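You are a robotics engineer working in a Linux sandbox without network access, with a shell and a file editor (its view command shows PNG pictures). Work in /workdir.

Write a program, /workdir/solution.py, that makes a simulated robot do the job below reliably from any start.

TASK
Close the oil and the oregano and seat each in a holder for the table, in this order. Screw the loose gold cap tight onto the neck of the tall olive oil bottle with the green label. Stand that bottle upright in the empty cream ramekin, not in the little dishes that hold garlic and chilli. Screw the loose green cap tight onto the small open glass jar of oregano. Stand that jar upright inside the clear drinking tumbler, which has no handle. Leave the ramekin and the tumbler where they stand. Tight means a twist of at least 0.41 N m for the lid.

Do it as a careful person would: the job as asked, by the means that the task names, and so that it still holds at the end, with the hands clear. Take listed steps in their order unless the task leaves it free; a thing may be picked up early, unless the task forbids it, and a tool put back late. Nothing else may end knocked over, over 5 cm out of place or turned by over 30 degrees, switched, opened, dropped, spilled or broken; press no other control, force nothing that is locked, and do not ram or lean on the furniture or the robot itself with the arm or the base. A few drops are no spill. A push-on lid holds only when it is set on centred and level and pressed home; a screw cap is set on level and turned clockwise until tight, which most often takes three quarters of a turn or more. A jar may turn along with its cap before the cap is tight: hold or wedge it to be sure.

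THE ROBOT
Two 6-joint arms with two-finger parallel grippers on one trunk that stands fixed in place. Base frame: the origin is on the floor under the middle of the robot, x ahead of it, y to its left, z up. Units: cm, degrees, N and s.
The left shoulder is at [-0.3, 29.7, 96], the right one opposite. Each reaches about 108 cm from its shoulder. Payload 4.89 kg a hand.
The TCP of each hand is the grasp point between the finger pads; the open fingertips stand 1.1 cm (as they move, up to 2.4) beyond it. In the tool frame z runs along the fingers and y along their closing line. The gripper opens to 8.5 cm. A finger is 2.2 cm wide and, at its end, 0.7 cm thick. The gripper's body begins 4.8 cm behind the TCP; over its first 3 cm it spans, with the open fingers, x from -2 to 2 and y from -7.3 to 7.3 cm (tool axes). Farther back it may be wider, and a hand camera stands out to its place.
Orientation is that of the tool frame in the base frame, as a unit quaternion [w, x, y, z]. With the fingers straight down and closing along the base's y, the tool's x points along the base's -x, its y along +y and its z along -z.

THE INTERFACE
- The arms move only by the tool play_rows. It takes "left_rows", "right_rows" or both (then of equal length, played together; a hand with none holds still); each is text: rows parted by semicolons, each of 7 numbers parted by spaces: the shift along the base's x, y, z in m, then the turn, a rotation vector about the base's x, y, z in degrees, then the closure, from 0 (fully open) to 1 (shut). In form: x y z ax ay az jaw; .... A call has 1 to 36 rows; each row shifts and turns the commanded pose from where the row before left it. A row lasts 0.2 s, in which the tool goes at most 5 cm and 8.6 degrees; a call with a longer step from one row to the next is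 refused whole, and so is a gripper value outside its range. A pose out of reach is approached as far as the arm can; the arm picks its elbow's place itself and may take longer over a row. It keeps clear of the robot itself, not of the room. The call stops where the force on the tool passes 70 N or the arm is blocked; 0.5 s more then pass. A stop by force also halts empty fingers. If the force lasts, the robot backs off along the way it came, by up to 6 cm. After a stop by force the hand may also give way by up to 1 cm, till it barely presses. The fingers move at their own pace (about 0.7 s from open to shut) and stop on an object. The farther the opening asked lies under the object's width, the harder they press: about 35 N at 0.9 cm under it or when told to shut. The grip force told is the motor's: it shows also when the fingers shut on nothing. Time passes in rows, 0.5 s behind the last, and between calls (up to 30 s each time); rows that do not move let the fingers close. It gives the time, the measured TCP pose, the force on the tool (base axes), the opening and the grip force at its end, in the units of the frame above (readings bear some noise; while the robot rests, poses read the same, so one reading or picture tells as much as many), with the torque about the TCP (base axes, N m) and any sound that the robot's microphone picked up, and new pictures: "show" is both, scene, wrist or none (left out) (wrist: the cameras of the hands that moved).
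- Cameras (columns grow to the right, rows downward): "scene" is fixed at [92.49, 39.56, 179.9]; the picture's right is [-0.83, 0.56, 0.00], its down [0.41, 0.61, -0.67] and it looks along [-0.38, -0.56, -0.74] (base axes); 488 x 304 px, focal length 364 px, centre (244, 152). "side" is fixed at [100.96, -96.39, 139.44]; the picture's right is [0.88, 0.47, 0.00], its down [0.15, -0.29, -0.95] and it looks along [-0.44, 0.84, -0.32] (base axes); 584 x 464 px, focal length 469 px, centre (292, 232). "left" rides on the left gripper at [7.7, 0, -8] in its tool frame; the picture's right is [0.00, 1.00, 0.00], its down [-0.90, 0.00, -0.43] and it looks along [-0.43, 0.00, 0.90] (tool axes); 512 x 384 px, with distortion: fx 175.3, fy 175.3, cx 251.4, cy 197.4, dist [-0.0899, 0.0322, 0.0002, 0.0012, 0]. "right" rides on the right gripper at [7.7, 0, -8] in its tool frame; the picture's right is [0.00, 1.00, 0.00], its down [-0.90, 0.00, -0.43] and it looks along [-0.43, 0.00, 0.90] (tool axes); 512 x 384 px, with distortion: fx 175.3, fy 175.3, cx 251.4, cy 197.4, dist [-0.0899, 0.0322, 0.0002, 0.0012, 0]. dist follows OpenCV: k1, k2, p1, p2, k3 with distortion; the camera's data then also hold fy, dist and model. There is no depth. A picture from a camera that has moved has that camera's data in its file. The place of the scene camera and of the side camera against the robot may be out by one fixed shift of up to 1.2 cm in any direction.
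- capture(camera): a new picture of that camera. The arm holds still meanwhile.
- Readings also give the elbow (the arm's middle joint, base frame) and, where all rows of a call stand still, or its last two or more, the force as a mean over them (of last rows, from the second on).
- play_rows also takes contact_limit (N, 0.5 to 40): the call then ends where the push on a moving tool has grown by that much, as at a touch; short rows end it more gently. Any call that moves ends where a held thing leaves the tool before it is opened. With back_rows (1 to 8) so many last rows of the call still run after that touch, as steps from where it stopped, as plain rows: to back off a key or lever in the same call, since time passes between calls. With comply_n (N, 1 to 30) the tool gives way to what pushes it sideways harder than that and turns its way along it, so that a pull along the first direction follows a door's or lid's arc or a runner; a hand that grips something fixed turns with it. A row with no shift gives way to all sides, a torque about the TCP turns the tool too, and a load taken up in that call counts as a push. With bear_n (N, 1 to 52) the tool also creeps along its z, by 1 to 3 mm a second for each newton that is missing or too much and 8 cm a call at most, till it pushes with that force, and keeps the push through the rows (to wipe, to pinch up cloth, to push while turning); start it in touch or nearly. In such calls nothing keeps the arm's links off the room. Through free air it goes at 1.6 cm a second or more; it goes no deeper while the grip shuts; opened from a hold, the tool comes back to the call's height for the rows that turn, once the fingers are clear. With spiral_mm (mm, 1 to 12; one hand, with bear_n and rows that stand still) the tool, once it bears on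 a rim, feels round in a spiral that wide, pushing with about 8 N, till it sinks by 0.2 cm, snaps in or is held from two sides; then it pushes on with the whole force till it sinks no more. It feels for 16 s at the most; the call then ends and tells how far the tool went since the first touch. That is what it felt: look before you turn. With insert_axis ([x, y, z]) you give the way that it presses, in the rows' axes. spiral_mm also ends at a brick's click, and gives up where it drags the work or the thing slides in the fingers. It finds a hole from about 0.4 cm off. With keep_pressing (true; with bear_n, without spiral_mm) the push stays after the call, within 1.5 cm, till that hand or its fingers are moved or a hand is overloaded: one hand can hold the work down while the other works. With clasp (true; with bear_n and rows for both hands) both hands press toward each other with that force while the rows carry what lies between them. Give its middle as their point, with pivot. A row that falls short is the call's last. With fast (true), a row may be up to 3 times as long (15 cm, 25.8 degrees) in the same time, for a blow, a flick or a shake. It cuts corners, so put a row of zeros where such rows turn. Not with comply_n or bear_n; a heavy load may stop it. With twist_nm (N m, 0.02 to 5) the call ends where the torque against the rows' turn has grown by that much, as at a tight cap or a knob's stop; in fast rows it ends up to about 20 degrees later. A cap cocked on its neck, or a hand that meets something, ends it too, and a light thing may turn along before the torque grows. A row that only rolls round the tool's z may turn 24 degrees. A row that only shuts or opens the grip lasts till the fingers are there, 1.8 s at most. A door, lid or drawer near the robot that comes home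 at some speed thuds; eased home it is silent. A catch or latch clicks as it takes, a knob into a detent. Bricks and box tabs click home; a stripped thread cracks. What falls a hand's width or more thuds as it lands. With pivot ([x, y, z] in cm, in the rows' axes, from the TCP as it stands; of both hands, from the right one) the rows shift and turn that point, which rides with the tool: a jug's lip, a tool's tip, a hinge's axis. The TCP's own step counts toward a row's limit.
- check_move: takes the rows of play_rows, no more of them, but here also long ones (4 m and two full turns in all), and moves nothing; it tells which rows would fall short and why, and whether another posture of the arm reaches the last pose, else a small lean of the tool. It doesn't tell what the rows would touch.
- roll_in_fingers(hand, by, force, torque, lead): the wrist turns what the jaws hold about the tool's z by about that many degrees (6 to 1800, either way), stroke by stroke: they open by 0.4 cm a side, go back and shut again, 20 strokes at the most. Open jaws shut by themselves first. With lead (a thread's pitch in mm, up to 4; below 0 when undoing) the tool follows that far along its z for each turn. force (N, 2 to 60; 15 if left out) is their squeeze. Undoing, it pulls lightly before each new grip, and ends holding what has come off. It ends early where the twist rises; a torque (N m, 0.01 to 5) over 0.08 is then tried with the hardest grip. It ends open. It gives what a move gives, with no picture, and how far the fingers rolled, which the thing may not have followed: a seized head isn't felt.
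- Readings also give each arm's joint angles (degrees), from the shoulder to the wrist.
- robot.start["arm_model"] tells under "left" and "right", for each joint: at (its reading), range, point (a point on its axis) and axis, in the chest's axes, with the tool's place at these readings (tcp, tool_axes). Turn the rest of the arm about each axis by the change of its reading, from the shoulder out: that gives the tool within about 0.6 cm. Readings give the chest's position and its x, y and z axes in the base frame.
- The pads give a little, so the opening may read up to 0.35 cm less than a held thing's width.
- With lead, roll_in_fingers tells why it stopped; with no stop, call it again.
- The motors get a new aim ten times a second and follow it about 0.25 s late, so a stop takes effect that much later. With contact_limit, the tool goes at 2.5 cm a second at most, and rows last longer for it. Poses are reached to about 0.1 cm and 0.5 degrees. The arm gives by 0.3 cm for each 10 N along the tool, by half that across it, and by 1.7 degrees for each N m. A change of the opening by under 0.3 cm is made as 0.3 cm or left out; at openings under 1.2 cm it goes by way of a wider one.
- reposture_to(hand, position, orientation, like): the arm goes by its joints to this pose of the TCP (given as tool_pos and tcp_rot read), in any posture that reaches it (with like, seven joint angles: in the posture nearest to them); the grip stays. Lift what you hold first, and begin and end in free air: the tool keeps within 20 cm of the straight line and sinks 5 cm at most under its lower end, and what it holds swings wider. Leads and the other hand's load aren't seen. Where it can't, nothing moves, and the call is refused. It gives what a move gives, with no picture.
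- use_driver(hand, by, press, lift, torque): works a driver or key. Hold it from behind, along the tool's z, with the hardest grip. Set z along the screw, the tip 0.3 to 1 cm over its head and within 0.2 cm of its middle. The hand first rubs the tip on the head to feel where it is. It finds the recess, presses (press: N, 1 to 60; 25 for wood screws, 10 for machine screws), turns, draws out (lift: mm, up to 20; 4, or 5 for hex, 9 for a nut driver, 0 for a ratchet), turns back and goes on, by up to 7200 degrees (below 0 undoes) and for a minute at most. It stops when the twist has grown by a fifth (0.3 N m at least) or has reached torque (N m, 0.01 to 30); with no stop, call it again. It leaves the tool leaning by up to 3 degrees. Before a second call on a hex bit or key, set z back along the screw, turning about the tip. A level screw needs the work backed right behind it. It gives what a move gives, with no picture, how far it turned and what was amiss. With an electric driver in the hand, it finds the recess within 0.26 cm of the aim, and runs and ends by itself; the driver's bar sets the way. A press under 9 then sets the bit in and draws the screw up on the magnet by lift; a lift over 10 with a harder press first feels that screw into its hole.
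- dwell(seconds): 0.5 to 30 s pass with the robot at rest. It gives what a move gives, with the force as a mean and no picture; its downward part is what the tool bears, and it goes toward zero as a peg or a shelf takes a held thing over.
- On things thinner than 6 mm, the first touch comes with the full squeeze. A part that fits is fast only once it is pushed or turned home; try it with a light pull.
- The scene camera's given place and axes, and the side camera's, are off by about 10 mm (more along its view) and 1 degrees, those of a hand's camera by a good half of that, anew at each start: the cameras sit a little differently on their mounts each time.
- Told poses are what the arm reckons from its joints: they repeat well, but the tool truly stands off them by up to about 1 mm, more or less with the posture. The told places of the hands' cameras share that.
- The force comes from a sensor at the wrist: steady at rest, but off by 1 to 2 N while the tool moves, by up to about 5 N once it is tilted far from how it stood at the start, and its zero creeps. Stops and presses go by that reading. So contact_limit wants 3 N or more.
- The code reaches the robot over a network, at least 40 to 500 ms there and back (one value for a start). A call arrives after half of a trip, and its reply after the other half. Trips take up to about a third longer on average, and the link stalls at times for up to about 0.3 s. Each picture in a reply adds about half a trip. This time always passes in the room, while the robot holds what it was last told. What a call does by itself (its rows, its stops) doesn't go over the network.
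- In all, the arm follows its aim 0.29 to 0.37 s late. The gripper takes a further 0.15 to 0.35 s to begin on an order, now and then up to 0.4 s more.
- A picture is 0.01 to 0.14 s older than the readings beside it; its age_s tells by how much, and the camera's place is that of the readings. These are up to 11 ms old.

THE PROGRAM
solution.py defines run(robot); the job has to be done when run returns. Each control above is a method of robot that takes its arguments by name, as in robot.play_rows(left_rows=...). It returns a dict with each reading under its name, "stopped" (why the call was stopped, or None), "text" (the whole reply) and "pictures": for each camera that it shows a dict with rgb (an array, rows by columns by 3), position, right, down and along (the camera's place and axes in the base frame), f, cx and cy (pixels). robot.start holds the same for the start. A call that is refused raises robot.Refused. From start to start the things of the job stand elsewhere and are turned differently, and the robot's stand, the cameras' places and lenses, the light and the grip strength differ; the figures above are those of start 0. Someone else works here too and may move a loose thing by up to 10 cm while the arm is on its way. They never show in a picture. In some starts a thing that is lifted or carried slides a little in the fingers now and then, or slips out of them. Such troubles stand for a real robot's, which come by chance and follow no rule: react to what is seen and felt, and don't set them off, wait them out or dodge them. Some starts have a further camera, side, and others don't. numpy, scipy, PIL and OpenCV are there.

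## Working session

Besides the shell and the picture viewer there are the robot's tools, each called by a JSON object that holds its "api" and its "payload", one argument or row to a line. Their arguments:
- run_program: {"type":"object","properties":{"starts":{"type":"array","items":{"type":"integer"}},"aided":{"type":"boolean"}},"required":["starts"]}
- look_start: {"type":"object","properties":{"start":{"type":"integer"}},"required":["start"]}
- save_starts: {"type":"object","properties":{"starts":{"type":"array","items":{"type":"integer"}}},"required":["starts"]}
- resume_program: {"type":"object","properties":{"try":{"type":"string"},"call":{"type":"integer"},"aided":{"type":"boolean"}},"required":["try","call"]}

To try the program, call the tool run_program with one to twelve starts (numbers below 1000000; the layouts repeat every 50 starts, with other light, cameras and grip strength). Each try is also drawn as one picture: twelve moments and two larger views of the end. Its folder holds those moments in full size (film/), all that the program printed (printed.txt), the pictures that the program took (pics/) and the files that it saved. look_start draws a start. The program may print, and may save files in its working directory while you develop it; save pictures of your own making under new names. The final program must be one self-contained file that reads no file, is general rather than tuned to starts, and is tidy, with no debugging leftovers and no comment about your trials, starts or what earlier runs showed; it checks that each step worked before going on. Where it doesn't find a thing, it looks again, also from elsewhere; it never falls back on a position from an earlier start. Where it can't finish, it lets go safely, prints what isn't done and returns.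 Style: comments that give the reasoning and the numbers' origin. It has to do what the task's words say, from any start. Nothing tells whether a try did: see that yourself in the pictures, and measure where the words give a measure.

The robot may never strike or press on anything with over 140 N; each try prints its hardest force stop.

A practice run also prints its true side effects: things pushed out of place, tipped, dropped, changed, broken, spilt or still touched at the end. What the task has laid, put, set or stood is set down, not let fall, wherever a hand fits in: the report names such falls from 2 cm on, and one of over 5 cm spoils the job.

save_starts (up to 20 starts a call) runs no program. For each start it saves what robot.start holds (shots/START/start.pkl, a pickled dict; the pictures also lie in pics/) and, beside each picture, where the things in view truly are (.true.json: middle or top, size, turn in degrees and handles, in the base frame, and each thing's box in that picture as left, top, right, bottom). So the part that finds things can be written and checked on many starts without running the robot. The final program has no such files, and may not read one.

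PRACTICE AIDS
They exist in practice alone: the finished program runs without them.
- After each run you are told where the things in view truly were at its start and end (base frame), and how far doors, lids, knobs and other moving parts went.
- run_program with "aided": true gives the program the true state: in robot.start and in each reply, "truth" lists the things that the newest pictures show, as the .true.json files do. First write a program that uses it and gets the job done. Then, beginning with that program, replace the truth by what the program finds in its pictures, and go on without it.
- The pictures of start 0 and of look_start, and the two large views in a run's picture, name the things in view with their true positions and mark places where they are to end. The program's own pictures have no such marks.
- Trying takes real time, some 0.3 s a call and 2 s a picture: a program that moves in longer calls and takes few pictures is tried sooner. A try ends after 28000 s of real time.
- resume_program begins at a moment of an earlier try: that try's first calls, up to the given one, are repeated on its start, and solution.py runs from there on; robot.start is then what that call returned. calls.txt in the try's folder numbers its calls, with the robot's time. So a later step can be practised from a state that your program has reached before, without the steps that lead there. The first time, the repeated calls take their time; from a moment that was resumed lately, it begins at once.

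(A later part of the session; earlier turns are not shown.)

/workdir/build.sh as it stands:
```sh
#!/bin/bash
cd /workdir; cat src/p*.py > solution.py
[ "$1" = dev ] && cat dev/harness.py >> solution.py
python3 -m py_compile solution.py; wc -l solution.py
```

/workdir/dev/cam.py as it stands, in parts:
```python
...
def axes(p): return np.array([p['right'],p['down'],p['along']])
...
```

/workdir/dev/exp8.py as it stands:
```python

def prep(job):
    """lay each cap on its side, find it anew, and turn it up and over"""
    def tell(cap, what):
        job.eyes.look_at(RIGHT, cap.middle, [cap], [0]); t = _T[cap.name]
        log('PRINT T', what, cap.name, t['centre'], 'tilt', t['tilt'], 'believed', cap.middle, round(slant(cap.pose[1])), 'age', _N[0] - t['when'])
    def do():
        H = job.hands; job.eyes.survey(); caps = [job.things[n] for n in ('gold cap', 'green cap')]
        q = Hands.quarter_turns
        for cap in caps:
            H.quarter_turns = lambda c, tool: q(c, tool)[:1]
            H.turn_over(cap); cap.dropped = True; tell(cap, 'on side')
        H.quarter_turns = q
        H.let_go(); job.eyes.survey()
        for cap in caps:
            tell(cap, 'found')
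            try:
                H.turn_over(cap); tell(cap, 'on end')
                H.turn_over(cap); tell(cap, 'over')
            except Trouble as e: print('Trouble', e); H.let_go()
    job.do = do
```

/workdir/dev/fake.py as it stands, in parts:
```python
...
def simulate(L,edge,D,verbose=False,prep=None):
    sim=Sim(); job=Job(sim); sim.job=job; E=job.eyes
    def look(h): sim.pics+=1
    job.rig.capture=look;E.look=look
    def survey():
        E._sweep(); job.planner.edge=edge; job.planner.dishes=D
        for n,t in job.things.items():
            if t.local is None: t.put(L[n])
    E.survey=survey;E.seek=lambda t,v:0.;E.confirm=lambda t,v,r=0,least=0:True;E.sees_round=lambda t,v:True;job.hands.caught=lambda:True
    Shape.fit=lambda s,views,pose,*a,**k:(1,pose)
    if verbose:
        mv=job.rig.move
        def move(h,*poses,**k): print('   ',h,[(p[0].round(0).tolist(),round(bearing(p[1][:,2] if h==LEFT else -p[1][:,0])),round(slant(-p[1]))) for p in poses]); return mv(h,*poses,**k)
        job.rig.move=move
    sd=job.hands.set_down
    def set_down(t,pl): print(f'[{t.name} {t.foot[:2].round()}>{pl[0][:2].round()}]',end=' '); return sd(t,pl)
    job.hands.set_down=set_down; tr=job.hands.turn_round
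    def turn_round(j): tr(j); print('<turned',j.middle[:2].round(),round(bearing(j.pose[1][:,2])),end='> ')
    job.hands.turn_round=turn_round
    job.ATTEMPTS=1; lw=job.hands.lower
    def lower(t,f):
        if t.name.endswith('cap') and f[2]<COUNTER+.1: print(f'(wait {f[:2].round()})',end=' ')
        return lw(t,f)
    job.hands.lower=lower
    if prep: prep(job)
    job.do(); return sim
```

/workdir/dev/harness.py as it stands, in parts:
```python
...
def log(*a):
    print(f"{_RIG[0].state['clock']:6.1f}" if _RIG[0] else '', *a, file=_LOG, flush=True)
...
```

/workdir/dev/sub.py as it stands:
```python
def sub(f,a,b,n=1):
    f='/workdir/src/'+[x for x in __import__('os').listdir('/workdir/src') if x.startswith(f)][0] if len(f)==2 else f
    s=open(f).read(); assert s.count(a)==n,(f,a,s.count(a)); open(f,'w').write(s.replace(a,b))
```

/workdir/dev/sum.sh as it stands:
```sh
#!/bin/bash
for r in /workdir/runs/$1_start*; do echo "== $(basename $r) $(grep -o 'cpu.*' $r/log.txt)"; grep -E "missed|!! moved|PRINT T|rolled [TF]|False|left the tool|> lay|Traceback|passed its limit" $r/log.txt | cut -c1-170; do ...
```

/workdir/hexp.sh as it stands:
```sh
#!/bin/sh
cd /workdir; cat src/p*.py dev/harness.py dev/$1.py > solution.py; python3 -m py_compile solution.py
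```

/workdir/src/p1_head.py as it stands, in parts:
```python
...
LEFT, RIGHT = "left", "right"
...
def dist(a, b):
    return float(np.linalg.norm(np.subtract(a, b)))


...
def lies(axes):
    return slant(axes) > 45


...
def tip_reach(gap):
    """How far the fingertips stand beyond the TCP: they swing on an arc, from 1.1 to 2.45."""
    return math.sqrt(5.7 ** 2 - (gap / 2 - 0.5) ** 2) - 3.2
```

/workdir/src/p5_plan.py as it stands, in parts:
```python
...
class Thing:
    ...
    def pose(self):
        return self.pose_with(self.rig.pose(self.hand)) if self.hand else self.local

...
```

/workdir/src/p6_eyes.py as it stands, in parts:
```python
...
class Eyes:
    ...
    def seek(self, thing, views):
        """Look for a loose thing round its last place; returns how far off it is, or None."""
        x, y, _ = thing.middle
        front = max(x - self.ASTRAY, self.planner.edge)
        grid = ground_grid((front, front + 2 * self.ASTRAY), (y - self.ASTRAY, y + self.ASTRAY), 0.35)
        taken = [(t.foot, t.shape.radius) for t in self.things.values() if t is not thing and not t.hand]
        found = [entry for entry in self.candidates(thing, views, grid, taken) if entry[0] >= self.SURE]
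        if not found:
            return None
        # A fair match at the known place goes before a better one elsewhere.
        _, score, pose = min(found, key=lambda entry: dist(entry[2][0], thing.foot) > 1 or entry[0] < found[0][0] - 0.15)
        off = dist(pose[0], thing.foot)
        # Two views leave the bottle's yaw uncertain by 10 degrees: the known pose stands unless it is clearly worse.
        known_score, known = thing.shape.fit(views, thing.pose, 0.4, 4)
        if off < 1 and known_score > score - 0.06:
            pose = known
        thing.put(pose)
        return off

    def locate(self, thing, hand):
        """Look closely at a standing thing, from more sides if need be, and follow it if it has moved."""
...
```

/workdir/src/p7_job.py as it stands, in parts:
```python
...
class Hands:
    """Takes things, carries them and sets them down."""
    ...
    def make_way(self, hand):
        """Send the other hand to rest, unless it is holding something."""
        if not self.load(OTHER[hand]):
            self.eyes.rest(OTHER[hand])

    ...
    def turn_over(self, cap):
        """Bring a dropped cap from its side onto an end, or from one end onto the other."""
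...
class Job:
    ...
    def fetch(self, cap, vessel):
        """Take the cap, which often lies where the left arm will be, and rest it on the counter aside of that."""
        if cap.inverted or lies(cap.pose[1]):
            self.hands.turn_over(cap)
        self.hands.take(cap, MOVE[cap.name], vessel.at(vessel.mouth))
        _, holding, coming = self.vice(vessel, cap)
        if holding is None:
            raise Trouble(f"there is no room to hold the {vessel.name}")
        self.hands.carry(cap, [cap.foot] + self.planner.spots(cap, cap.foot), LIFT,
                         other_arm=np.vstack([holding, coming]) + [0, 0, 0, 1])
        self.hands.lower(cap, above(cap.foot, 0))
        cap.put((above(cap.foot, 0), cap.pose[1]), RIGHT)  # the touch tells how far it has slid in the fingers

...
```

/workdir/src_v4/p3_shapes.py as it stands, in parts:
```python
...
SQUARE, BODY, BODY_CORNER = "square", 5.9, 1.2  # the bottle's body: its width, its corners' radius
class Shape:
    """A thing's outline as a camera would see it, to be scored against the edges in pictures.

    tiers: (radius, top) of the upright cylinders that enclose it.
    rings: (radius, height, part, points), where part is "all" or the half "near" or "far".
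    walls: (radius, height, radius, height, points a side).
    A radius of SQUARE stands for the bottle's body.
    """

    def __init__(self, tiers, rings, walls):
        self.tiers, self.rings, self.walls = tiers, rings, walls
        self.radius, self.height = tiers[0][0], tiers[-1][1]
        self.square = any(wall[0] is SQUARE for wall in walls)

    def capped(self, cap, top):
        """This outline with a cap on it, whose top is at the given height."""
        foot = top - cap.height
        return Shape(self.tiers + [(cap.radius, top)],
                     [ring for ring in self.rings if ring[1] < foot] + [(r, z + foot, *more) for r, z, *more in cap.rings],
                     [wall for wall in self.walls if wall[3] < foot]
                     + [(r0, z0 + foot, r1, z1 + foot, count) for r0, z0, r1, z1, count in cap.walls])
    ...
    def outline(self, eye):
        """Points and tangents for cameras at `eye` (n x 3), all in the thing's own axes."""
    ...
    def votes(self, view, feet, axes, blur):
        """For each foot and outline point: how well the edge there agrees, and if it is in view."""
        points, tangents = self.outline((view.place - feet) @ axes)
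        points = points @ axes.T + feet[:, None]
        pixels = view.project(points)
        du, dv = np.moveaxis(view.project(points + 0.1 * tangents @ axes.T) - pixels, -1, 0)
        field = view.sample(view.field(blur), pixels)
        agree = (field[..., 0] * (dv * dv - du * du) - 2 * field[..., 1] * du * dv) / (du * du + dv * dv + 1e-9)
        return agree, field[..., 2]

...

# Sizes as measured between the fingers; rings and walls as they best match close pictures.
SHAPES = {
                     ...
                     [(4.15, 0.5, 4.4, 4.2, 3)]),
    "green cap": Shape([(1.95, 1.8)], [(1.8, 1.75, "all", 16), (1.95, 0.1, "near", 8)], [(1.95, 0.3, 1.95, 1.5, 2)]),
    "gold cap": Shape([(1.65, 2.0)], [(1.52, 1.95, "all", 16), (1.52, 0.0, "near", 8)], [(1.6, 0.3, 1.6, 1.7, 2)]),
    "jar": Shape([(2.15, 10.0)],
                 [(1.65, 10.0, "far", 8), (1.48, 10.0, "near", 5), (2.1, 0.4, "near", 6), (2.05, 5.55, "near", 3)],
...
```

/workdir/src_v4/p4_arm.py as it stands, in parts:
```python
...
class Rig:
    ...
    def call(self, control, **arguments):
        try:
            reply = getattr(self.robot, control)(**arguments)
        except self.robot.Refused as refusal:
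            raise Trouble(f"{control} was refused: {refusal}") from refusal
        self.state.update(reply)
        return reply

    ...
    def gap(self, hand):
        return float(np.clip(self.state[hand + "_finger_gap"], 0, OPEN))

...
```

```bash
cd /workdir; cat > /tmp/e.py <<'EOF'
exec(open('/workdir/dev/sub.py').read())
sub('p3', '''    A radius of SQUARE stands for the bottle's body.
    """

    def __init__(self, tiers, rings, walls):
        self.tiers, self.rings, self.walls = tiers, rings, walls
''', '''    A radius of SQUARE stands for the bottle's body.
    on_side: its outline when it lies, if that is another.
    """

    def __init__(self, tiers, rings, walls, on_side=None):
        self.tiers, self.rings, self.walls, self.on_side = tiers, rings, walls, on_side or self
''')
sub('p3', '''        points, tangents = self.outline((view.place - feet) @ axes)
''', '''        points, tangents = (self.on_side if lies(axes) else self).outline((view.place - feet) @ axes)
''')
sub('p3', '''# Sizes as measured''', '''def drum(radius, start, end):
    """The outline of a cap on its side: its flanks, and the upper halves of its two ends."""
    return Shape([(radius, end)], [(radius - 0.05, z, "near", 6) for z in (start, end)],
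                 [(radius, start + 0.2, radius, end - 0.2, round(2 * (end - start)))])


# Sizes as measured''')
sub('p3', '''    "green cap": Shape([(1.95, 1.8)], [(1.8, 1.75, "all", 16), (1.95, 0.1, "near", 8)], [(1.95, 0.3, 1.95, 1.5, 2)]),
    "gold cap": Shape([(1.65, 2.0)], [(1.52, 1.95, "all", 16), (1.52, 0.0, "near", 8)], [(1.6, 0.3, 1.6, 1.7, 2)]),
''', '''    "green cap": Shape([(1.95, 1.8)], [(1.8, 1.75, "all", 16), (1.95, 0.1, "near", 8)], [(1.95, 0.3, 1.95, 1.5, 2)],
                       drum(1.9, 0.0, 1.8)),
    "gold cap": Shape([(1.65, 2.0)], [(1.52, 1.95, "all", 16), (1.52, 0.0, "near", 8)], [(1.6, 0.3, 1.6, 1.7, 2)],
                      drum(1.52, -0.3, 2.3)),
''')
sub('p6', '''        _, score, pose = min(found, key=lambda entry: dist(entry[2][0], thing.foot) > 1 or entry[0] < found[0][0] - 0.15)
        off = dist(pose[0], thing.foot)
''', '''        offs = [dist((foot + thing.shape.height / 2 * axes[:, 2])[:2], (x, y)) for _, _, (foot, axes) in found]
        choice = min(range(len(found)), key=lambda i: offs[i] > 1 or found[i][0] < found[0][0] - 0.15)
        (_, score, pose), off = found[choice], offs[choice]
''')
EOF
python3 /tmp/e.py
cat >> dev/exp8.py <<'EOF'
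_ch = Hands.check_hold
def _chk(self, thing):
    if sys._getframe(1).f_code.co_name == 'turn_over':
        self.rig.call('capture', camera='right'); tcp, frame = self.rig.pose(RIGHT); t = _T[thing.name]
        log('PRINT T grip', frame.T @ (t['centre'] - tcp), 'tilt', t['tilt'], 'gap', self.rig.gap(RIGHT), 'tip', tip_reach(self.rig.gap(RIGHT)), self.rig.state['right_force'])
    _ch(self, thing)
Hands.check_hold = _chk
EOF
./hexp.sh exp8
```

```text
(no output)
```

{"api": "run_program", "payload": {
  "starts": [72,52,55,68],
  "aided": true
}}

```text
start 72: the program ran to its end; ended at 483 s after 211 calls; force stops 0; side effects: none; picture: runs/029_start72/film.png
truly, at the start (base frame, cm): olive oil bottle middle [79.3, 29.6, 105.8], turned 5.0 degrees; ramekin middle [67.8, 26.7, 93.7], turned 68.0 degrees; spice jar middle [78.8, -9.0, 96.4], turned -49.0 degrees; tumbler middle [67.6, -16.4, 96.0], turned 82.0 degrees
truly, at the end (base frame, cm): olive oil bottle middle [79.3, 29.6, 105.8], turned 5.0 degrees; ramekin middle [67.8, 26.7, 93.7], turned 68.0 degrees; spice jar middle [78.8, -9.0, 96.4], turned -49.0 degrees; tumbler middle [67.6, -16.4, 96.0], turned 82.0 degrees; lid middle [63.4, 3.7, 92.3], turned -116.0 degrees; lid middle [69.0, 9.4, 92.4], turned -113.0 degrees; chilli dish middle [93.5, -23.0, 93.7], turned -90.0 degrees; chopping board middle [99.7, 11.0, 92.0], turned -87.0 degrees; top drawer middle [90.2, -17.9, 78.5], slid to 0.0 (shut 0.0, open 57.5)
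truly, parts that move: back left burner knob turns from 0 (shut) to 165 (open) degrees: 0 at the start, 0 to 0 on the way, 0 at the end; top drawer slides from 0 (shut) to 575 (open) mm: 0 at the start, 0 to 0 on the way, 0 at the end; second drawer slides from 0 (shut) to 575 (open) mm: 0 at the start, 0 to 0 on the way, 0 at the end

start 52: the program ran to its end; ended at 526 s after 215 calls; force stops 0; side effects: none; picture: runs/029_start52/film.png
truly, at the start (base frame, cm): olive oil bottle middle [69.1, 10.1, 105.8], turned -22.0 degrees; ramekin middle [86.6, 21.4, 93.7], turned 93.0 degrees; spice jar middle [67.7, -24.6, 96.4], turned 114.0 degrees; tumbler middle [77.0, -26.8, 96.0], turned -4.0 degrees
truly, at the end (base frame, cm): olive oil bottle middle [69.1, 10.1, 105.8], turned -22.0 degrees; ramekin middle [86.6, 21.4, 93.7], turned 93.0 degrees; spice jar middle [67.7, -24.6, 96.4], turned 114.0 degrees; tumbler middle [77.0, -26.8, 96.0], turned -4.0 degrees; lid middle [71.6, -11.5, 92.3], turned -39.0 degrees; lid middle [86.2, -17.6, 92.4], turned 171.0 degrees; chilli dish middle [98.5, -33.0, 93.7], turned -90.0 degrees; top drawer middle [95.2, -27.9, 78.5], slid to 0.0 (shut 0.0, open 57.5); chopping board middle [104.7, 1.0, 92.0], turned -87.0 degrees; garlic bulb middle [109.5, 0.0, 95.2], turned -90.0 degrees; fettuccine nest middle [110.3, -22.5, 93.7], turned 10.0 degrees
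truly, parts that move: top drawer slides from 0 (shut) to 575 (open) mm: 0 at the start, 0 to 0 on the way, 0 at the end; second drawer slides from 0 (shut) to 575 (open) mm: 0 at the start, 0 to 0 on the way, 0 at the end

start 55: the program ran to its end; ended at 539 s after 204 calls; force stops 0; side effects: none; picture: runs/029_start55/film.png
truly, at the start (base frame, cm): olive oil bottle middle [75.6, -7.4, 105.8], turned 51.0 degrees; ramekin middle [72.9, 24.4, 93.7], turned 55.0 degrees; spice jar middle [74.1, -23.7, 96.4], turned 53.0 degrees; tumbler middle [77.0, -33.4, 96.0], turned -13.0 degrees
truly, at the end (base frame, cm): olive oil bottle middle [75.6, -7.4, 105.8], turned 51.0 degrees; ramekin middle [72.9, 24.4, 93.7], turned 55.0 degrees; spice jar middle [74.1, -23.7, 96.4], turned 53.0 degrees; tumbler middle [77.0, -33.4, 96.0], turned -13.0 degrees; lid middle [61.3, -5.2, 92.3], turned -89.0 degrees; lid middle [59.5, -17.4, 92.4], turned 5.0 degrees; chilli dish middle [88.5, -23.0, 93.7], turned -90.0 degrees; top drawer middle [85.2, -17.9, 78.5], slid to 0.0 (shut 0.0, open 57.5); garlic dish middle [89.5, -35.0, 93.7], turned -90.0 degrees; fettuccine nest middle [100.3, -12.5, 93.7], turned 10.0 degrees; chopping board middle [94.7, 11.0, 92.0], turned -87.0 degrees
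truly, parts that move: back left burner knob turns from 0 (shut) to 165 (open) degrees: 0 at the start, 0 to 0 on the way, 0 at the end; top drawer slides from 0 (shut) to 575 (open) mm: 0 at the start, 0 to 0 on the way, 0 at the end; second drawer slides from 0 (shut) to 575 (open) mm: 0 at the start, 0 to 0 on the way, 0 at the end

start 68: the program ran to its end; ended at 577 s after 224 calls; force stops 0; side effects: none; picture: runs/029_start68/film.png
truly, at the start (base frame, cm): olive oil bottle middle [65.9, 21.4, 105.8], turned 26.0 degrees; ramekin middle [66.6, 43.4, 93.7], turned -63.0 degrees; spice jar middle [79.4, -12.5, 96.4], turned 89.0 degrees; tumbler middle [70.4, -25.4, 96.0], turned 125.0 degrees
truly, at the end (base frame, cm): olive oil bottle middle [65.9, 21.4, 105.8], turned 26.0 degrees; ramekin middle [66.6, 43.4, 93.7], turned -63.0 degrees; spice jar middle [79.4, -12.5, 96.4], turned 89.0 degrees; tumbler middle [70.4, -25.4, 96.0], turned 125.0 degrees; lid middle [65.8, -10.1, 92.3], turned 104.0 degrees; lid middle [63.9, 5.1, 92.4], turned 162.0 degrees; chilli dish middle [93.5, -28.0, 93.7], turned -90.0 degrees; top drawer middle [90.2, -22.9, 78.5], slid to 0.0 (shut 0.0, open 57.5); garlic dish middle [94.5, -40.0, 93.7], turned -90.0 degrees; chopping board middle [99.7, 6.0, 92.0], turned -87.0 degrees; fettuccine nest middle [105.3, -17.5, 93.7], turned 10.0 degrees
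truly, parts that move: back left burner knob turns from 0 (shut) to 165 (open) degrees: 0 at the start, 0 to 0 on the way, 0 at the end; top drawer slides from 0 (shut) to 575 (open) mm: 0 at the start, 0 to 0 on the way, 0 at the end; second drawer slides from 0 (shut) to 575 (open) mm: 0 at the start, 0 to 0 on the way, 0 at the end
```

```bash
cd /workdir; for r in runs/029_*; do echo == $r; grep -E "PRINT|left the tool|Error|cap survey|missed|False" $r/log.txt | tail -n +3 | cut -c1-150; done
```

```text
== runs/029_start52
  90.7 PRINT T grip [-0.6  -0.04  1.72] tilt 0 gap 3.23 tip 2.389881483537911 [-0.6, 0.3, 2.4]
 108.7 PRINT T on side gold cap [68.2, -4.3, 93.0] tilt 90 believed [68.31 -3.96 92.4 ] 0 age 0
 147.9 PRINT T grip [-0.44  0.08  1.89] tilt 0 gap 3.87 tip 2.3164096113323565 [-1.9, -2.7, 0.8]
 164.6 PRINT T on side green cap [71.9, -12.7, 93.4] tilt 90 believed [ 71.71 -13.    92.3 ] 0 age 0
 201.6     candidates green cap survey 0.73 0.73 [ 71.  -12.5] | 0.51 0.51 [ 72.2 -12.9] err [-0.05 -0.2  -0.05] tilt 90.0/90 (old)
 201.6     candidates gold cap survey 0.50 0.50 [67.3 -5.1] | 0.47 0.47 [67.7 -4.4] err [-0.29  0.06  0.05] tilt 90.0/90 (old)
 245.0 PRINT T found gold cap [68.2, -4.3, 93.0] tilt 90 believed [68.04 -4.24 93.05] 90 age 0
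 298.9 PRINT T grip [0.42 0.01 1.78] tilt 89 gap 3.23 tip 2.389881483537911 [0.3, -1.8, 0.3]
 316.2 PRINT T on end gold cap [86.3, -16.1, 92.4] tilt 0 believed [ 86.27 -16.    92.4 ] 0 age 0
 356.8 PRINT T grip [-0.5   0.03  1.88] tilt 0 gap 3.23 tip 2.389881483537911 [0.1, -1.7, 0.6]
 375.9 PRINT T grip [ 0.45 -0.02  1.98] tilt 90 gap 3.23 tip 2.389881483537911 [-0.1, -1.8, 0.6]
 393.2 PRINT T over gold cap [86.2, -17.6, 92.4] tilt 180 believed [ 86.24 -17.54  92.4 ] 0 age 0
 395.8 PRINT T found green cap [71.9, -12.7, 93.4] tilt 90 believed [ 71.85 -12.9   93.35] 90 age 0
 432.2 PRINT T grip [0.55 0.03 1.99] tilt 90 gap 3.9 tip 2.3124858276461806 [-1.5, -2.2, 0.9]
 448.5 PRINT T on end green cap [71.6, -11.4, 92.3] tilt 180 believed [ 71.55 -11.46  92.3 ] 0 age 0
 490.2 PRINT T grip [-0.47 -0.04  1.74] tilt 179 gap 3.87 tip 2.3164096113323565 [-1.8, -1.6, 0.6]
 509.7 PRINT T grip [0.42 0.02 1.99] tilt 89 gap 3.9 tip 2.3124858276461806 [-1.8, -2.0, 1.0]
 525.7 PRINT T over green cap [71.6, -11.5, 92.3] tilt 0 believed [ 71.56 -11.45  92.3 ] 0 age 0
== runs/029_start55
  90.5 PRINT T grip [-0.46  0.06  1.95] tilt 0 gap 3.24 tip 2.3888818201855013 [-0.5, -1.2, 0.8]
 107.9 PRINT T on side gold cap [60.4, 4.9, 93.0] tilt 90 believed [59.58  4.96 92.4 ] 0 age 0
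 146.0 PRINT T grip [-0.58  0.08  1.77] tilt 0 gap 3.88 tip 2.315106526623035 [-1.0, -1.5, 0.6]
 163.5 PRINT T on side green cap [61.7, -5.4, 93.3] tilt 88 believed [62.9 -5.5 92.3] 0 age 0
 202.9     candidates green cap survey 0.78 0.78 [61.8 -6.2] | 0.64 0.64 [61.7 -5.2] err [0.09 0.08 0.05] tilt 90.0/88 (old)
 202.9     candidates gold cap survey 0.61 0.61 [60.4  4.2] | 0.48 0.48 [60.3  4.9] err [0.11 0.28 0.05] tilt 90.0/90 (old)
 235.6 PRINT T found gold cap [60.4, 4.9, 93.0] tilt 90 believed [60.51  5.18 93.05] 90 age 0
 295.4 PRINT T grip [ 1.03 -0.01  2.49] tilt 92 gap 3.24 tip 2.3888818201855013 [-0.2, 0.6, -1.1]
 312.9 PRINT T on end gold cap [61.0, -15.6, 92.4] tilt 180 believed [ 61.08 -15.92  92.4 ] 0 age 0
 351.7 PRINT T grip [-0.51  0.01  1.83] tilt 180 gap 3.16 tip 2.396749056371922 [-1.7, -1.7, 0.6]
 372.0 PRINT T grip [0.38 0.01 1.87] tilt 90 gap 3.2 tip 2.392852581643825 [-1.3, -1.9, 0.8]
 389.4 PRINT T over gold cap [59.5, -17.4, 92.4] tilt 0 believed [ 59.51 -17.54  92.4 ] 0 age 0
 392.3 PRINT T found green cap [61.7, -5.4, 93.3] tilt 88 believed [61.79 -5.32 93.35] 90 age 0
 438.8 PRINT T grip [ 0.82 -0.06  2.12] tilt 91 gap 3.96 tip 2.3045072440682643 [-0.3, 0.2, -0.9]
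 457.4 PRINT T on end green cap [61.3, -5.1, 92.3] tilt 180 believed [61.34 -5.46 92.3 ] 0 age 0
 499.5 PRINT T grip [-0.27 -0.05  2.09] tilt 180 gap 3.88 tip 2.315106526623035 [-0.1, 0.5, -1.3]
 519.6 PRINT T grip [0.69 0.   2.05] tilt 90 gap 3.88 tip 2.315106526623035 [-0.6, 0.5, -1.5]
 538.1 PRINT T over green cap [61.3, -5.2, 92.3] tilt 0 believed [61.35 -5.58 92.3 ] 0 age 0
== runs/029_start68
  98.5 PRINT T grip [-0.43  0.05  1.82] tilt 0 gap 3.23 tip 2.389881483537911 [2.1, 1.3, 1.1]
 116.1 PRINT T on side gold cap [66.1, 5.2, 93.0] tilt 90 believed [66.14  5.06 92.4 ] 0 age 0
 154.2 PRINT T grip [-0.46 -0.01  1.86] tilt 0 gap 3.93 tip 2.3085184033458575 [0.1, 1.7, -1.4]
 170.9 PRINT T on side green cap [66.3, -10.1, 93.3] tilt 89 believed [66.31 -9.96 92.3 ] 0 age 0
 211.3     candidates green cap survey 0.73 0.73 [66.9 -9.4] | 0.65 0.65 [66.5 -9.9] err [ 0.05 -0.08  0.05] tilt 90.0/89 (old)
 211.3     candidates gold cap survey 0.53 0.53 [66.5  4.9] | 0.47 0.47 [65.5  4.1] err [ 0.35 -0.32 -0.6 ] tilt 0.0/90 (old)
 281.2 PRINT T found gold cap [66.1, 5.2, 93.0] tilt 90 believed [66.31  5.05 93.05] 90 age 0
 328.9 PRINT T grip [0.29 0.03 1.78] tilt 90 gap 3.23 tip 2.389881483537911 [2.1, 0.8, 1.6]
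 346.9 PRINT T on end gold cap [63.9, 5.1, 92.4] tilt 0 believed [63.92  5.05 92.4 ] 0 age 0
 387.9 PRINT T grip [-0.52  0.02  1.9 ] tilt 0 gap 3.23 tip 2.389881483537911 [2.0, 1.2, 0.4]
 407.8 PRINT T grip [ 0.55 -0.02  1.82] tilt 93 gap 3.19 tip 2.39383365859229 [2.8, 1.2, 1.6]
 425.2 PRINT T over gold cap [63.9, 5.1, 92.4] tilt 180 believed [64.07  4.95 92.4 ] 0 age 0
 428.3 PRINT T found green cap [66.3, -10.1, 93.3] tilt 89 believed [ 66.35 -10.21  93.35] 90 age 0
 482.8 PRINT T grip [ 0.5  -0.07  1.75] tilt 90 gap 3.89 tip 2.3137985998764954 [0.2, 2.5, -1.7]
 499.5 PRINT T on end green cap [66.0, -10.3, 92.3] tilt 0 believed [ 66.07 -10.07  92.3 ] 0 age 0
 540.1 PRINT T grip [-0.52 -0.04  1.85] tilt 0 gap 3.89 tip 2.3137985998764954 [0.1, 2.4, -1.7]
 560.0 PRINT T grip [ 0.59 -0.09  2.02] tilt 90 gap 3.84 tip 2.320289847462722 [-0.1, 2.5, -1.3]
 576.6 PRINT T over green cap [65.8, -10.1, 92.3] tilt 180 believed [ 65.85 -10.02  92.3 ] 0 age 0
== runs/029_start72
  75.9 PRINT T grip [-0.49 -0.01  1.81] tilt 0 gap 3.19 tip 2.39383365859229 [-2.3, -1.2, 0.4]
  91.8 PRINT T on side gold cap [66.5, 8.6, 93.0] tilt 90 believed [67.26  9.54 92.4 ] 0 age 0
 132.4 PRINT T grip [-0.62  0.04  1.73] tilt 0 gap 3.88 tip 2.315106526623035 [-2.2, -1.0, 0.7]
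 148.9 PRINT T on side green cap [63.2, 1.9, 93.4] tilt 90 believed [63.14  1.98 92.3 ] 0 age 0
 182.2     candidates green cap survey 0.71 0.71 [62.5  2.6] | 0.56 0.56 [63.3  1.4] err [-0.11 -0.04 -0.05] tilt 90.0/90 (old)
 182.2     candidates gold cap survey 0.59 0.59 [66.7  8.5] | 0.55 0.55 [65.9  7.5] err [ 0.21 -0.12 -0.6 ] tilt 0.0/90 (old)
 236.8 PRINT T found gold cap [66.5, 8.6, 93.0] tilt 90 believed [66.51  8.52 93.05] 90 age 0
 273.5 PRINT T grip [ 0.49 -0.01  2.14] tilt 89 gap 3.29 tip 2.3838136609310308 [-2.3, -0.4, 0.4]
 289.6 PRINT T on end gold cap [69.2, 9.5, 92.4] tilt 180 believed [69.08  9.5  92.4 ] 0 age 0
 322.5 PRINT T grip [-0.42 -0.02  2.03] tilt 180 gap 3.16 tip 2.396749056371922 [-2.1, -0.9, 0.3]
 341.1 PRINT T grip [0.42 0.02 2.03] tilt 90 gap 3.25 tip 2.3878775040260143 [-2.1, -0.7, 0.1]
 357.3 PRINT T over gold cap [69.0, 9.4, 92.4] tilt 0 believed [69.03  9.51 92.4 ] 0 age 0
 359.4 PRINT T found green cap [63.2, 1.9, 93.4] tilt 90 believed [63.09  1.86 93.35] 90 age 0
 396.2 PRINT T grip [ 0.33 -0.04  1.71] tilt 88 gap 3.91 tip 2.3111682064694774 [-2.1, -0.6, 0.4]
 412.6 PRINT T on end green cap [63.4, 1.8, 92.3] tilt 180 believed [63.36  1.93 92.3 ] 0 age 0
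 448.1 PRINT T grip [-0.45  0.01  1.71] tilt 178 gap 3.88 tip 2.315106526623035 [-2.6, -0.5, 0.7]
 466.2 PRINT T grip [0.53 0.01 1.96] tilt 90 gap 3.88 tip 2.315106526623035 [-2.5, -0.6, 0.7]
 482.5 PRINT T over green cap [63.4, 3.7, 92.3] tilt 0 believed [63.4   3.62 92.3 ] 0 age 0
```

```bash
cd /workdir; cat > /tmp/e.py <<'EOF'
exec(open('/workdir/dev/sub.py').read())
sub('p7', '''        if cap.inverted or lies(cap.pose[1]):
            self.hands.turn_over(cap)
''', '''        if cap.dropped:
            self.hands.make_way(RIGHT)
            self.eyes.locate(cap, RIGHT)
            if cap.inverted or lies(cap.pose[1]):
                self.hands.turn_over(cap)
''')
EOF
python3 /tmp/e.py; sed -i 's/; tr=job.hands.turn_round//; /def turn_round/d; /job.hands.turn_round=turn_round/d' dev/fake.py; ./build.sh dev; rm -rf src_v4; cp -r src src_v4
```

```text
1870 solution.py
```

{"api": "run_program", "payload": {
  "starts": [222,223,224,225,226,227,228,229,230,231,232,233],
  "aided": true
}}

```text
start 222: the program ran to its end; ended at 560 s after 221 calls; force stops 0; side effects: none; picture: runs/030_start222/film.png
truly, at the start (base frame, cm): olive oil bottle middle [79.3, 29.6, 105.8], turned 5.0 degrees; ramekin middle [67.8, 26.7, 93.7], turned 68.0 degrees; spice jar middle [78.8, -9.0, 96.4], turned -49.0 degrees; tumbler middle [67.6, -16.4, 96.0], turned 82.0 degrees
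truly, at the end (base frame, cm): olive oil bottle middle [67.7, 26.7, 106.6], turned -4.0 degrees; ramekin middle [67.8, 26.7, 93.7], turned 68.0 degrees; spice jar middle [67.4, -16.5, 97.6], turned -51.0 degrees; tumbler middle [67.6, -16.4, 96.0], turned 82.0 degrees; lid middle [67.7, 26.7, 120.3], turned 37.0 degrees; lid middle [67.4, -16.5, 102.0], turned 111.0 degrees
truly, parts that move: back left burner knob turns from 0 (shut) to 165 (open) degrees: 0 at the start, 0 to 0 on the way, 0 at the end; top drawer slides from 0 (shut) to 575 (open) mm: 0 at the start, 0 to 0 on the way, 0 at the end; front left burner knob turns from 0 (shut) to 165 (open) degrees: 0 at the start, 0 to 0 on the way, 0 at the end; second drawer slides from 0 (shut) to 575 (open) mm: 0 at the start, 0 to 0 on the way, 0 at the end
Both are closed and stand in their holders.

start 223: the program ran to its end; ended at 491 s after 197 calls; force stops 0; side effects: none; picture: runs/030_start223/film.png
truly, at the start (base frame, cm): olive oil bottle middle [74.5, 1.8, 105.8], turned -98.0 degrees; ramekin middle [78.7, 15.3, 93.7], turned -116.0 degrees; spice jar middle [65.6, -1.1, 96.4], turned 131.0 degrees; tumbler middle [79.3, -39.4, 96.0], turned -76.0 degrees
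truly, at the end (base frame, cm): olive oil bottle middle [78.6, 15.3, 106.6], turned -102.0 degrees; ramekin middle [78.6, 15.3, 93.7], turned -116.0 degrees; spice jar middle [79.2, -39.3, 97.6], turned 109.0 degrees; tumbler middle [79.3, -39.4, 96.0], turned -76.0 degrees; lid middle [78.6, 15.3, 120.3], turned 102.0 degrees; lid middle [79.2, -39.3, 102.0], turned 112.0 degrees
truly, parts that move: back left burner knob turns from 0 (shut) to 165 (open) degrees: 0 at the start, 0 to 0 on the way, 0 at the end; top drawer slides from 0 (shut) to 575 (open) mm: 0 at the start, 0 to 0 on the way, 0 at the end; second drawer slides from 0 (shut) to 575 (open) mm: 0 at the start, 0 to 0 on the way, 0 at the end
Both are closed and stand in their holders.

start 224: the program ran to its end; ended at 573 s after 224 calls; force stops 0; side effects: none; picture: runs/030_start224/film.png
truly, at the start (base frame, cm): olive oil bottle middle [75.5, -6.4, 105.8], turned -9.0 degrees; ramekin middle [79.8, 33.4, 93.7], turned 18.0 degrees; spice jar middle [94.8, -24.8, 96.4], turned 100.0 degrees; tumbler middle [86.8, -12.0, 96.0], turned -22.0 degrees
truly, at the end (base frame, cm): olive oil bottle middle [79.7, 33.4, 106.6], turned 5.0 degrees; ramekin middle [79.8, 33.4, 93.7], turned 18.0 degrees; spice jar middle [86.7, -12.0, 97.6], turned 73.0 degrees; tumbler middle [86.8, -12.0, 96.0], turned -22.0 degrees; lid middle [79.7, 33.4, 120.3], turned 33.0 degrees
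truly, parts that move: top drawer slides from 0 (shut) to 575 (open) mm: 0 at the start, 0 to 0 on the way, 0 at the end; second drawer slides from 0 (shut) to 575 (open) mm: 0 at the start, 0 to 0 on the way, 0 at the end; kitchen scale tare button slides from 0 (shut) to 2 (open) mm: -0 at the start, -0 to -0 on the way, -0 at the end; back left burner knob turns from 0 (shut) to 165 (open) degrees: 0 at the start, 0 to 0 on the way, 0 at the end
Both are closed and stand in their holders.

start 225: the program ran to its end; ended at 540 s after 204 calls; force stops 0; side effects: none; picture: runs/030_start225/film.png
truly, at the start (base frame, cm): olive oil bottle middle [76.1, 4.6, 105.8], turned 56.0 degrees; ramekin middle [64.8, 20.3, 93.7], turned -17.0 degrees; spice jar middle [83.3, -11.9, 96.4], turned 124.0 degrees; tumbler middle [77.6, -38.8, 96.0], turned -43.0 degrees
truly, at the end (base frame, cm): olive oil bottle middle [64.7, 20.2, 106.6], turned 79.0 degrees; ramekin middle [64.8, 20.3, 93.7], turned -17.0 degrees; spice jar middle [77.7, -38.9, 97.6], turned 108.0 degrees; tumbler middle [77.6, -38.8, 96.0], turned -43.0 degrees; lid middle [64.7, 20.2, 120.3], turned -39.0 degrees; lid middle [77.7, -38.9, 102.0], turned 60.0 degrees
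truly, parts that move: back left burner knob turns from 0 (shut) to 165 (open) degrees: 0 at the start, 0 to 0 on the way, 0 at the end; top drawer slides from 0 (shut) to 575 (open) mm: 0 at the start, 0 to 0 on the way, 0 at the end; second drawer slides from 0 (shut) to 575 (open) mm: 0 at the start, 0 to 0 on the way, 0 at the end
Both are closed and stand in their holders.

start 226: the program ran to its end; ended at 498 s after 202 calls; force stops 0; side effects: none; picture: runs/030_start226/film.png
truly, at the start (base frame, cm): olive oil bottle middle [71.9, 2.8, 105.8], turned 34.0 degrees; ramekin middle [75.4, 40.6, 93.7], turned -146.0 degrees; spice jar middle [57.5, -22.8, 96.4], turned -174.0 degrees; tumbler middle [63.1, -39.8, 96.0], turned 150.0 degrees
truly, at the end (base frame, cm): olive oil bottle middle [75.3, 40.6, 106.6], turned 98.0 degrees; ramekin middle [75.4, 40.6, 93.7], turned -146.0 degrees; spice jar middle [63.2, -39.7, 97.6], turned 169.0 degrees; tumbler middle [63.1, -39.8, 96.0], turned 150.0 degrees; lid middle [75.3, 40.6, 120.3], turned 131.0 degrees; lid middle [63.2, -39.7, 102.0], turned 89.0 degrees
truly, parts that move: kitchen scale tare button slides from 0 (shut) to 2 (open) mm: -0 at the start, -0 to -0 on the way, -0 at the end; top drawer slides from 0 (shut) to 575 (open) mm: 0 at the start, 0 to 0 on the way, 0 at the end; second drawer slides from 0 (shut) to 575 (open) mm: 0 at the start, 0 to 0 on the way, 0 at the end; back left burner knob turns from 0 (shut) to 165 (open) degrees: 0 at the start, 0 to 0 on the way, 0 at the end; front left burner knob turns from 0 (shut) to 165 (open) degrees: 0 at the start, 0 to 0 on the way, 0 at the end
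Both are closed and stand in their holders.

start 227: the program ran to its end; ended at 590 s after 234 calls; force stops 0; side effects: none; picture: runs/030_start227/film.png
truly, at the start (base frame, cm): olive oil bottle middle [66.3, 12.8, 105.8], turned 104.0 degrees; ramekin middle [68.1, 29.6, 93.7], turned 136.0 degrees; spice jar middle [92.2, -19.1, 96.4], turned -64.0 degrees; tumbler middle [76.4, -43.7, 96.0], turned 176.0 degrees
truly, at the end (base frame, cm): olive oil bottle middle [68.0, 29.6, 106.6], turned 86.0 degrees; ramekin middle [68.1, 29.6, 93.7], turned 137.0 degrees; spice jar middle [76.2, -43.5, 97.6], turned -104.0 degrees; tumbler middle [76.4, -43.7, 96.0], turned 176.0 degrees; lid middle [68.0, 29.6, 120.3], turned 13.0 degrees; lid middle [76.2, -43.5, 102.0], turned 60.0 degrees
truly, parts that move: back left burner knob turns from 0 (shut) to 165 (open) degrees: 0 at the start, 0 to 0 on the way, 0 at the end; top drawer slides from 0 (shut) to 575 (open) mm: 0 at the start, 0 to 0 on the way, 0 at the end; second drawer slides from 0 (shut) to 575 (open) mm: 0 at the start, 0 to 0 on the way, 0 at the end
Both are closed and stand in their holders.

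start 228: the program ran to its end; ended at 557 s after 238 calls; force stops 0; side effects: none; picture: runs/030_start228/film.png
truly, at the start (base frame, cm): olive oil bottle middle [66.1, 13.7, 105.8], turned -171.0 degrees; ramekin middle [81.3, 20.1, 93.7], turned 171.0 degrees; spice jar middle [65.8, -18.7, 96.4], turned 7.0 degrees; tumbler middle [69.2, -36.0, 96.0], turned -152.0 degrees
truly, at the end (base frame, cm): olive oil bottle middle [81.2, 20.1, 106.6], turned 171.0 degrees; ramekin middle [81.3, 20.1, 93.7], turned 171.0 degrees; spice jar middle [69.1, -35.8, 97.6], turned -15.0 degrees; tumbler middle [69.2, -36.0, 96.0], turned -152.0 degrees; lid middle [69.1, -35.8, 102.0], turned 100.0 degrees; lid middle [81.2, 20.1, 120.3], turned 4.0 degrees
truly, parts that move: back left burner knob turns from 0 (shut) to 165 (open) degrees: 0 at the start, 0 to 0 on the way, 0 at the end; top drawer slides from 0 (shut) to 575 (open) mm: 0 at the start, 0 to 0 on the way, 0 at the end; second drawer slides from 0 (shut) to 575 (open) mm: 0 at the start, 0 to 0 on the way, 0 at the end; front left burner knob turns from 0 (shut) to 165 (open) degrees: 0 at the start, 0 to 0 on the way, 0 at the end
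Both are closed and stand in their holders.

start 229: the program ran to its end; ended at 529 s after 205 calls; force stops 0; side effects: none; picture: runs/030_start229/film.png
truly, at the start (base frame, cm): olive oil bottle middle [73.9, 11.0, 105.8], turned 91.0 degrees; ramekin middle [67.5, 34.5, 93.7], turned 2.0 degrees; spice jar middle [80.0, -6.3, 96.4], turned 72.0 degrees; tumbler middle [76.3, -45.5, 96.0], turned -140.0 degrees
truly, at the end (base frame, cm): olive oil bottle middle [67.4, 34.4, 106.6], turned 90.0 degrees; ramekin middle [67.4, 34.4, 93.7], turned 2.0 degrees; spice jar middle [76.5, -45.6, 97.6], turned 52.0 degrees; tumbler middle [76.3, -45.5, 96.0], turned -140.0 degrees; lid middle [67.4, 34.4, 120.3], turned 30.0 degrees; lid middle [76.5, -45.6, 102.0], turned 35.0 degrees
truly, parts that move: back left burner knob turns from 0 (shut) to 165 (open) degrees: 0 at the start, 0 to 0 on the way, 0 at the end; top drawer slides from 0 (shut) to 575 (open) mm: 0 at the start, 0 to 0 on the way, 0 at the end; second drawer slides from 0 (shut) to 575 (open) mm: 0 at the start, 0 to 0 on the way, 0 at the end; kitchen scale tare button slides from 0 (shut) to 2 (open) mm: -0 at the start, -0 to -0 on the way, -0 at the end; front left burner knob turns from 0 (shut) to 165 (open) degrees: 0 at the start, 0 to 0 on the way, 0 at the end
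Both are closed and stand in their holders.

start 230: the program ran to its end; ended at 626 s after 237 calls; force stops 0; side effects: none; picture: runs/030_start230/film.png
truly, at the start (base frame, cm): olive oil bottle middle [76.3, 6.0, 105.8], turned -43.0 degrees; ramekin middle [73.5, 17.9, 93.7], turned 16.0 degrees; spice jar middle [93.2, -19.9, 96.4], turned 101.0 degrees; tumbler middle [70.7, -20.8, 96.0], turned -145.0 degrees
truly, at the end (base frame, cm): olive oil bottle middle [73.4, 17.9, 106.6], turned -11.0 degrees; ramekin middle [73.5, 17.9, 93.7], turned 16.0 degrees; spice jar middle [70.5, -20.6, 97.6], turned 65.0 degrees; tumbler middle [70.7, -20.8, 96.0], turned -145.0 degrees; lid middle [73.4, 17.9, 120.3], turned 10.0 degrees; lid middle [70.5, -20.6, 102.0], turned -76.0 degrees
truly, parts that move: back left burner knob turns from 0 (shut) to 165 (open) degrees: 0 at the start, 0 to 0 on the way, 0 at the end; front left burner knob turns from 0 (shut) to 165 (open) degrees: 0 at the start, 0 to 0 on the way, 0 at the end; oven knob turns from 0 (shut) to 265 (open) degrees: 0 at the start, 0 to 0 on the way, 0 at the end; top drawer slides from 0 (shut) to 575 (open) mm: 0 at the start, 0 to 0 on the way, 0 at the end; second drawer slides from 0 (shut) to 575 (open) mm: 0 at the start, 0 to 0 on the way, 0 at the end
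Both are closed and stand in their holders.

start 231: the program ran to its end; ended at 625 s after 232 calls; force stops 0; side effects: none; picture: runs/030_start231/film.png
truly, at the start (base frame, cm): olive oil bottle middle [69.5, 16.3, 105.8], turned 82.0 degrees; ramekin middle [69.3, 27.8, 93.7], turned 150.0 degrees; spice jar middle [86.1, 0.4, 96.4], turned 52.0 degrees; tumbler middle [68.5, -24.6, 96.0], turned 13.0 degrees
truly, at the end (base frame, cm): olive oil bottle middle [69.4, 27.8, 106.6], turned 88.0 degrees; ramekin middle [69.4, 27.8, 93.7], turned 150.0 degrees; spice jar middle [68.4, -24.5, 97.6], turned 23.0 degrees; tumbler middle [68.5, -24.6, 96.0], turned 13.0 degrees; lid middle [69.4, 27.8, 120.3], turned 69.0 degrees; lid middle [68.4, -24.5, 102.0], turned 36.0 degrees
truly, parts that move: top drawer slides from 0 (shut) to 575 (open) mm: 0 at the start, 0 to 0 on the way, 0 at the end; back left burner knob turns from 0 (shut) to 165 (open) degrees: 0 at the start, 0 to 0 on the way, 0 at the end; second drawer slides from 0 (shut) to 575 (open) mm: 0 at the start, 0 to 0 on the way, 0 at the end; kitchen scale tare button slides from 0 (shut) to 2 (open) mm: -0 at the start, -0 to -0 on the way, -0 at the end
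Both are closed and stand in their holders.

start 232: the program ran to its end; ended at 584 s after 220 calls; force stops 0; side effects: none; picture: runs/030_start232/film.png
truly, at the start (base frame, cm): olive oil bottle middle [84.0, 6.7, 105.8], turned -86.0 degrees; ramekin middle [80.8, 25.3, 93.7], turned 107.0 degrees; spice jar middle [85.6, -29.8, 96.4], turned 172.0 degrees; tumbler middle [65.1, -20.5, 96.0], turned 18.0 degrees
truly, at the end (base frame, cm): olive oil bottle middle [80.6, 25.3, 106.6], turned -93.0 degrees; ramekin middle [80.7, 25.3, 93.7], turned 107.0 degrees; spice jar middle [64.9, -20.5, 97.6], turned 146.0 degrees; tumbler middle [65.1, -20.5, 96.0], turned 18.0 degrees; lid middle [64.9, -20.5, 102.0], turned 64.0 degrees; lid middle [80.6, 25.3, 120.3], turned 17.0 degrees
truly, parts that move: back left burner knob turns from 0 (shut) to 165 (open) degrees: 0 at the start, 0 to 0 on the way, 0 at the end; top drawer slides from 0 (shut) to 575 (open) mm: 0 at the start, 0 to 0 on the way, 0 at the end; front left burner knob turns from 0 (shut) to 165 (open) degrees: 0 at the start, 0 to 0 on the way, 0 at the end; second drawer slides from 0 (shut) to 575 (open) mm: 0 at the start, 0 to 0 on the way, 0 at the end; kitchen scale tare button slides from 0 (shut) to 2 (open) mm: -0 at the start, -0 to -0 on the way, -0 at the end
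Both are closed and stand in their holders.

start 233: the program ran to its end; ended at 480 s after 200 calls; force stops 0; side effects: none; picture: runs/030_start233/film.png
truly, at the start (base frame, cm): olive oil bottle middle [76.6, 5.5, 105.8], turned 153.0 degrees; ramekin middle [60.3, 32.4, 93.7], turned -44.0 degrees; spice jar middle [71.7, -19.3, 96.4], turned 7.0 degrees; tumbler middle [72.9, -48.0, 96.0], turned 97.0 degrees
truly, at the end (base frame, cm): olive oil bottle middle [60.3, 32.4, 106.6], turned 178.0 degrees; ramekin middle [60.3, 32.4, 93.7], turned -44.0 degrees; spice jar middle [72.8, -48.1, 97.6], turned -31.0 degrees; tumbler middle [72.9, -48.0, 96.0], turned 97.0 degrees; lid middle [60.3, 32.4, 120.3], turned 115.0 degrees; lid middle [72.8, -48.1, 102.0], turned 83.0 degrees
truly, parts that move: kitchen scale tare button slides from 0 (shut) to 2 (open) mm: -0 at the start, -0 to -0 on the way, -0 at the end; top drawer slides from 0 (shut) to 575 (open) mm: 0 at the start, 0 to 0 on the way, 0 at the end; second drawer slides from 0 (shut) to 575 (open) mm: 0 at the start, 0 to 0 on the way, 0 at the end; back left burner knob turns from 0 (shut) to 165 (open) degrees: 0 at the start, 0 to 0 on the way, 0 at the end
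Both are closed and stand in their holders.
```

```bash
cd /workdir; dev/sum.sh 030 | grep -v -E "rolled True|lay bottle|confirm jar" | cut -c1-140
```

```text
== 030_start222 cpu 68 calls 221 pics 52
== 030_start223 cpu 46 calls 197 pics 46
== 030_start224 cpu 65 calls 224 pics 53
 281.6     missed {'tumbler'} [27] err [0.12 0.28 0.  ] tilt 0.0/0
== 030_start225 cpu 52 calls 204 pics 50
== 030_start226 cpu 37 calls 202 pics 46
== 030_start227 cpu 59 calls 234 pics 55
== 030_start228 cpu 51 calls 238 pics 56
== 030_start229 cpu 51 calls 205 pics 48
 393.5     caught False
== 030_start230 cpu 60 calls 237 pics 58
  41.5     missed {'jar'} [12] err [-30.91 -35.66   0.  ] tilt 0.0/0
 401.9     missed {'jar'} [43] err [-1.54  1.21  0.  ] tilt 0.0/0
== 030_start231 cpu 63 calls 232 pics 51
== 030_start232 cpu 64 calls 220 pics 51
== 030_start233 cpu 43 calls 200 pics 46
```

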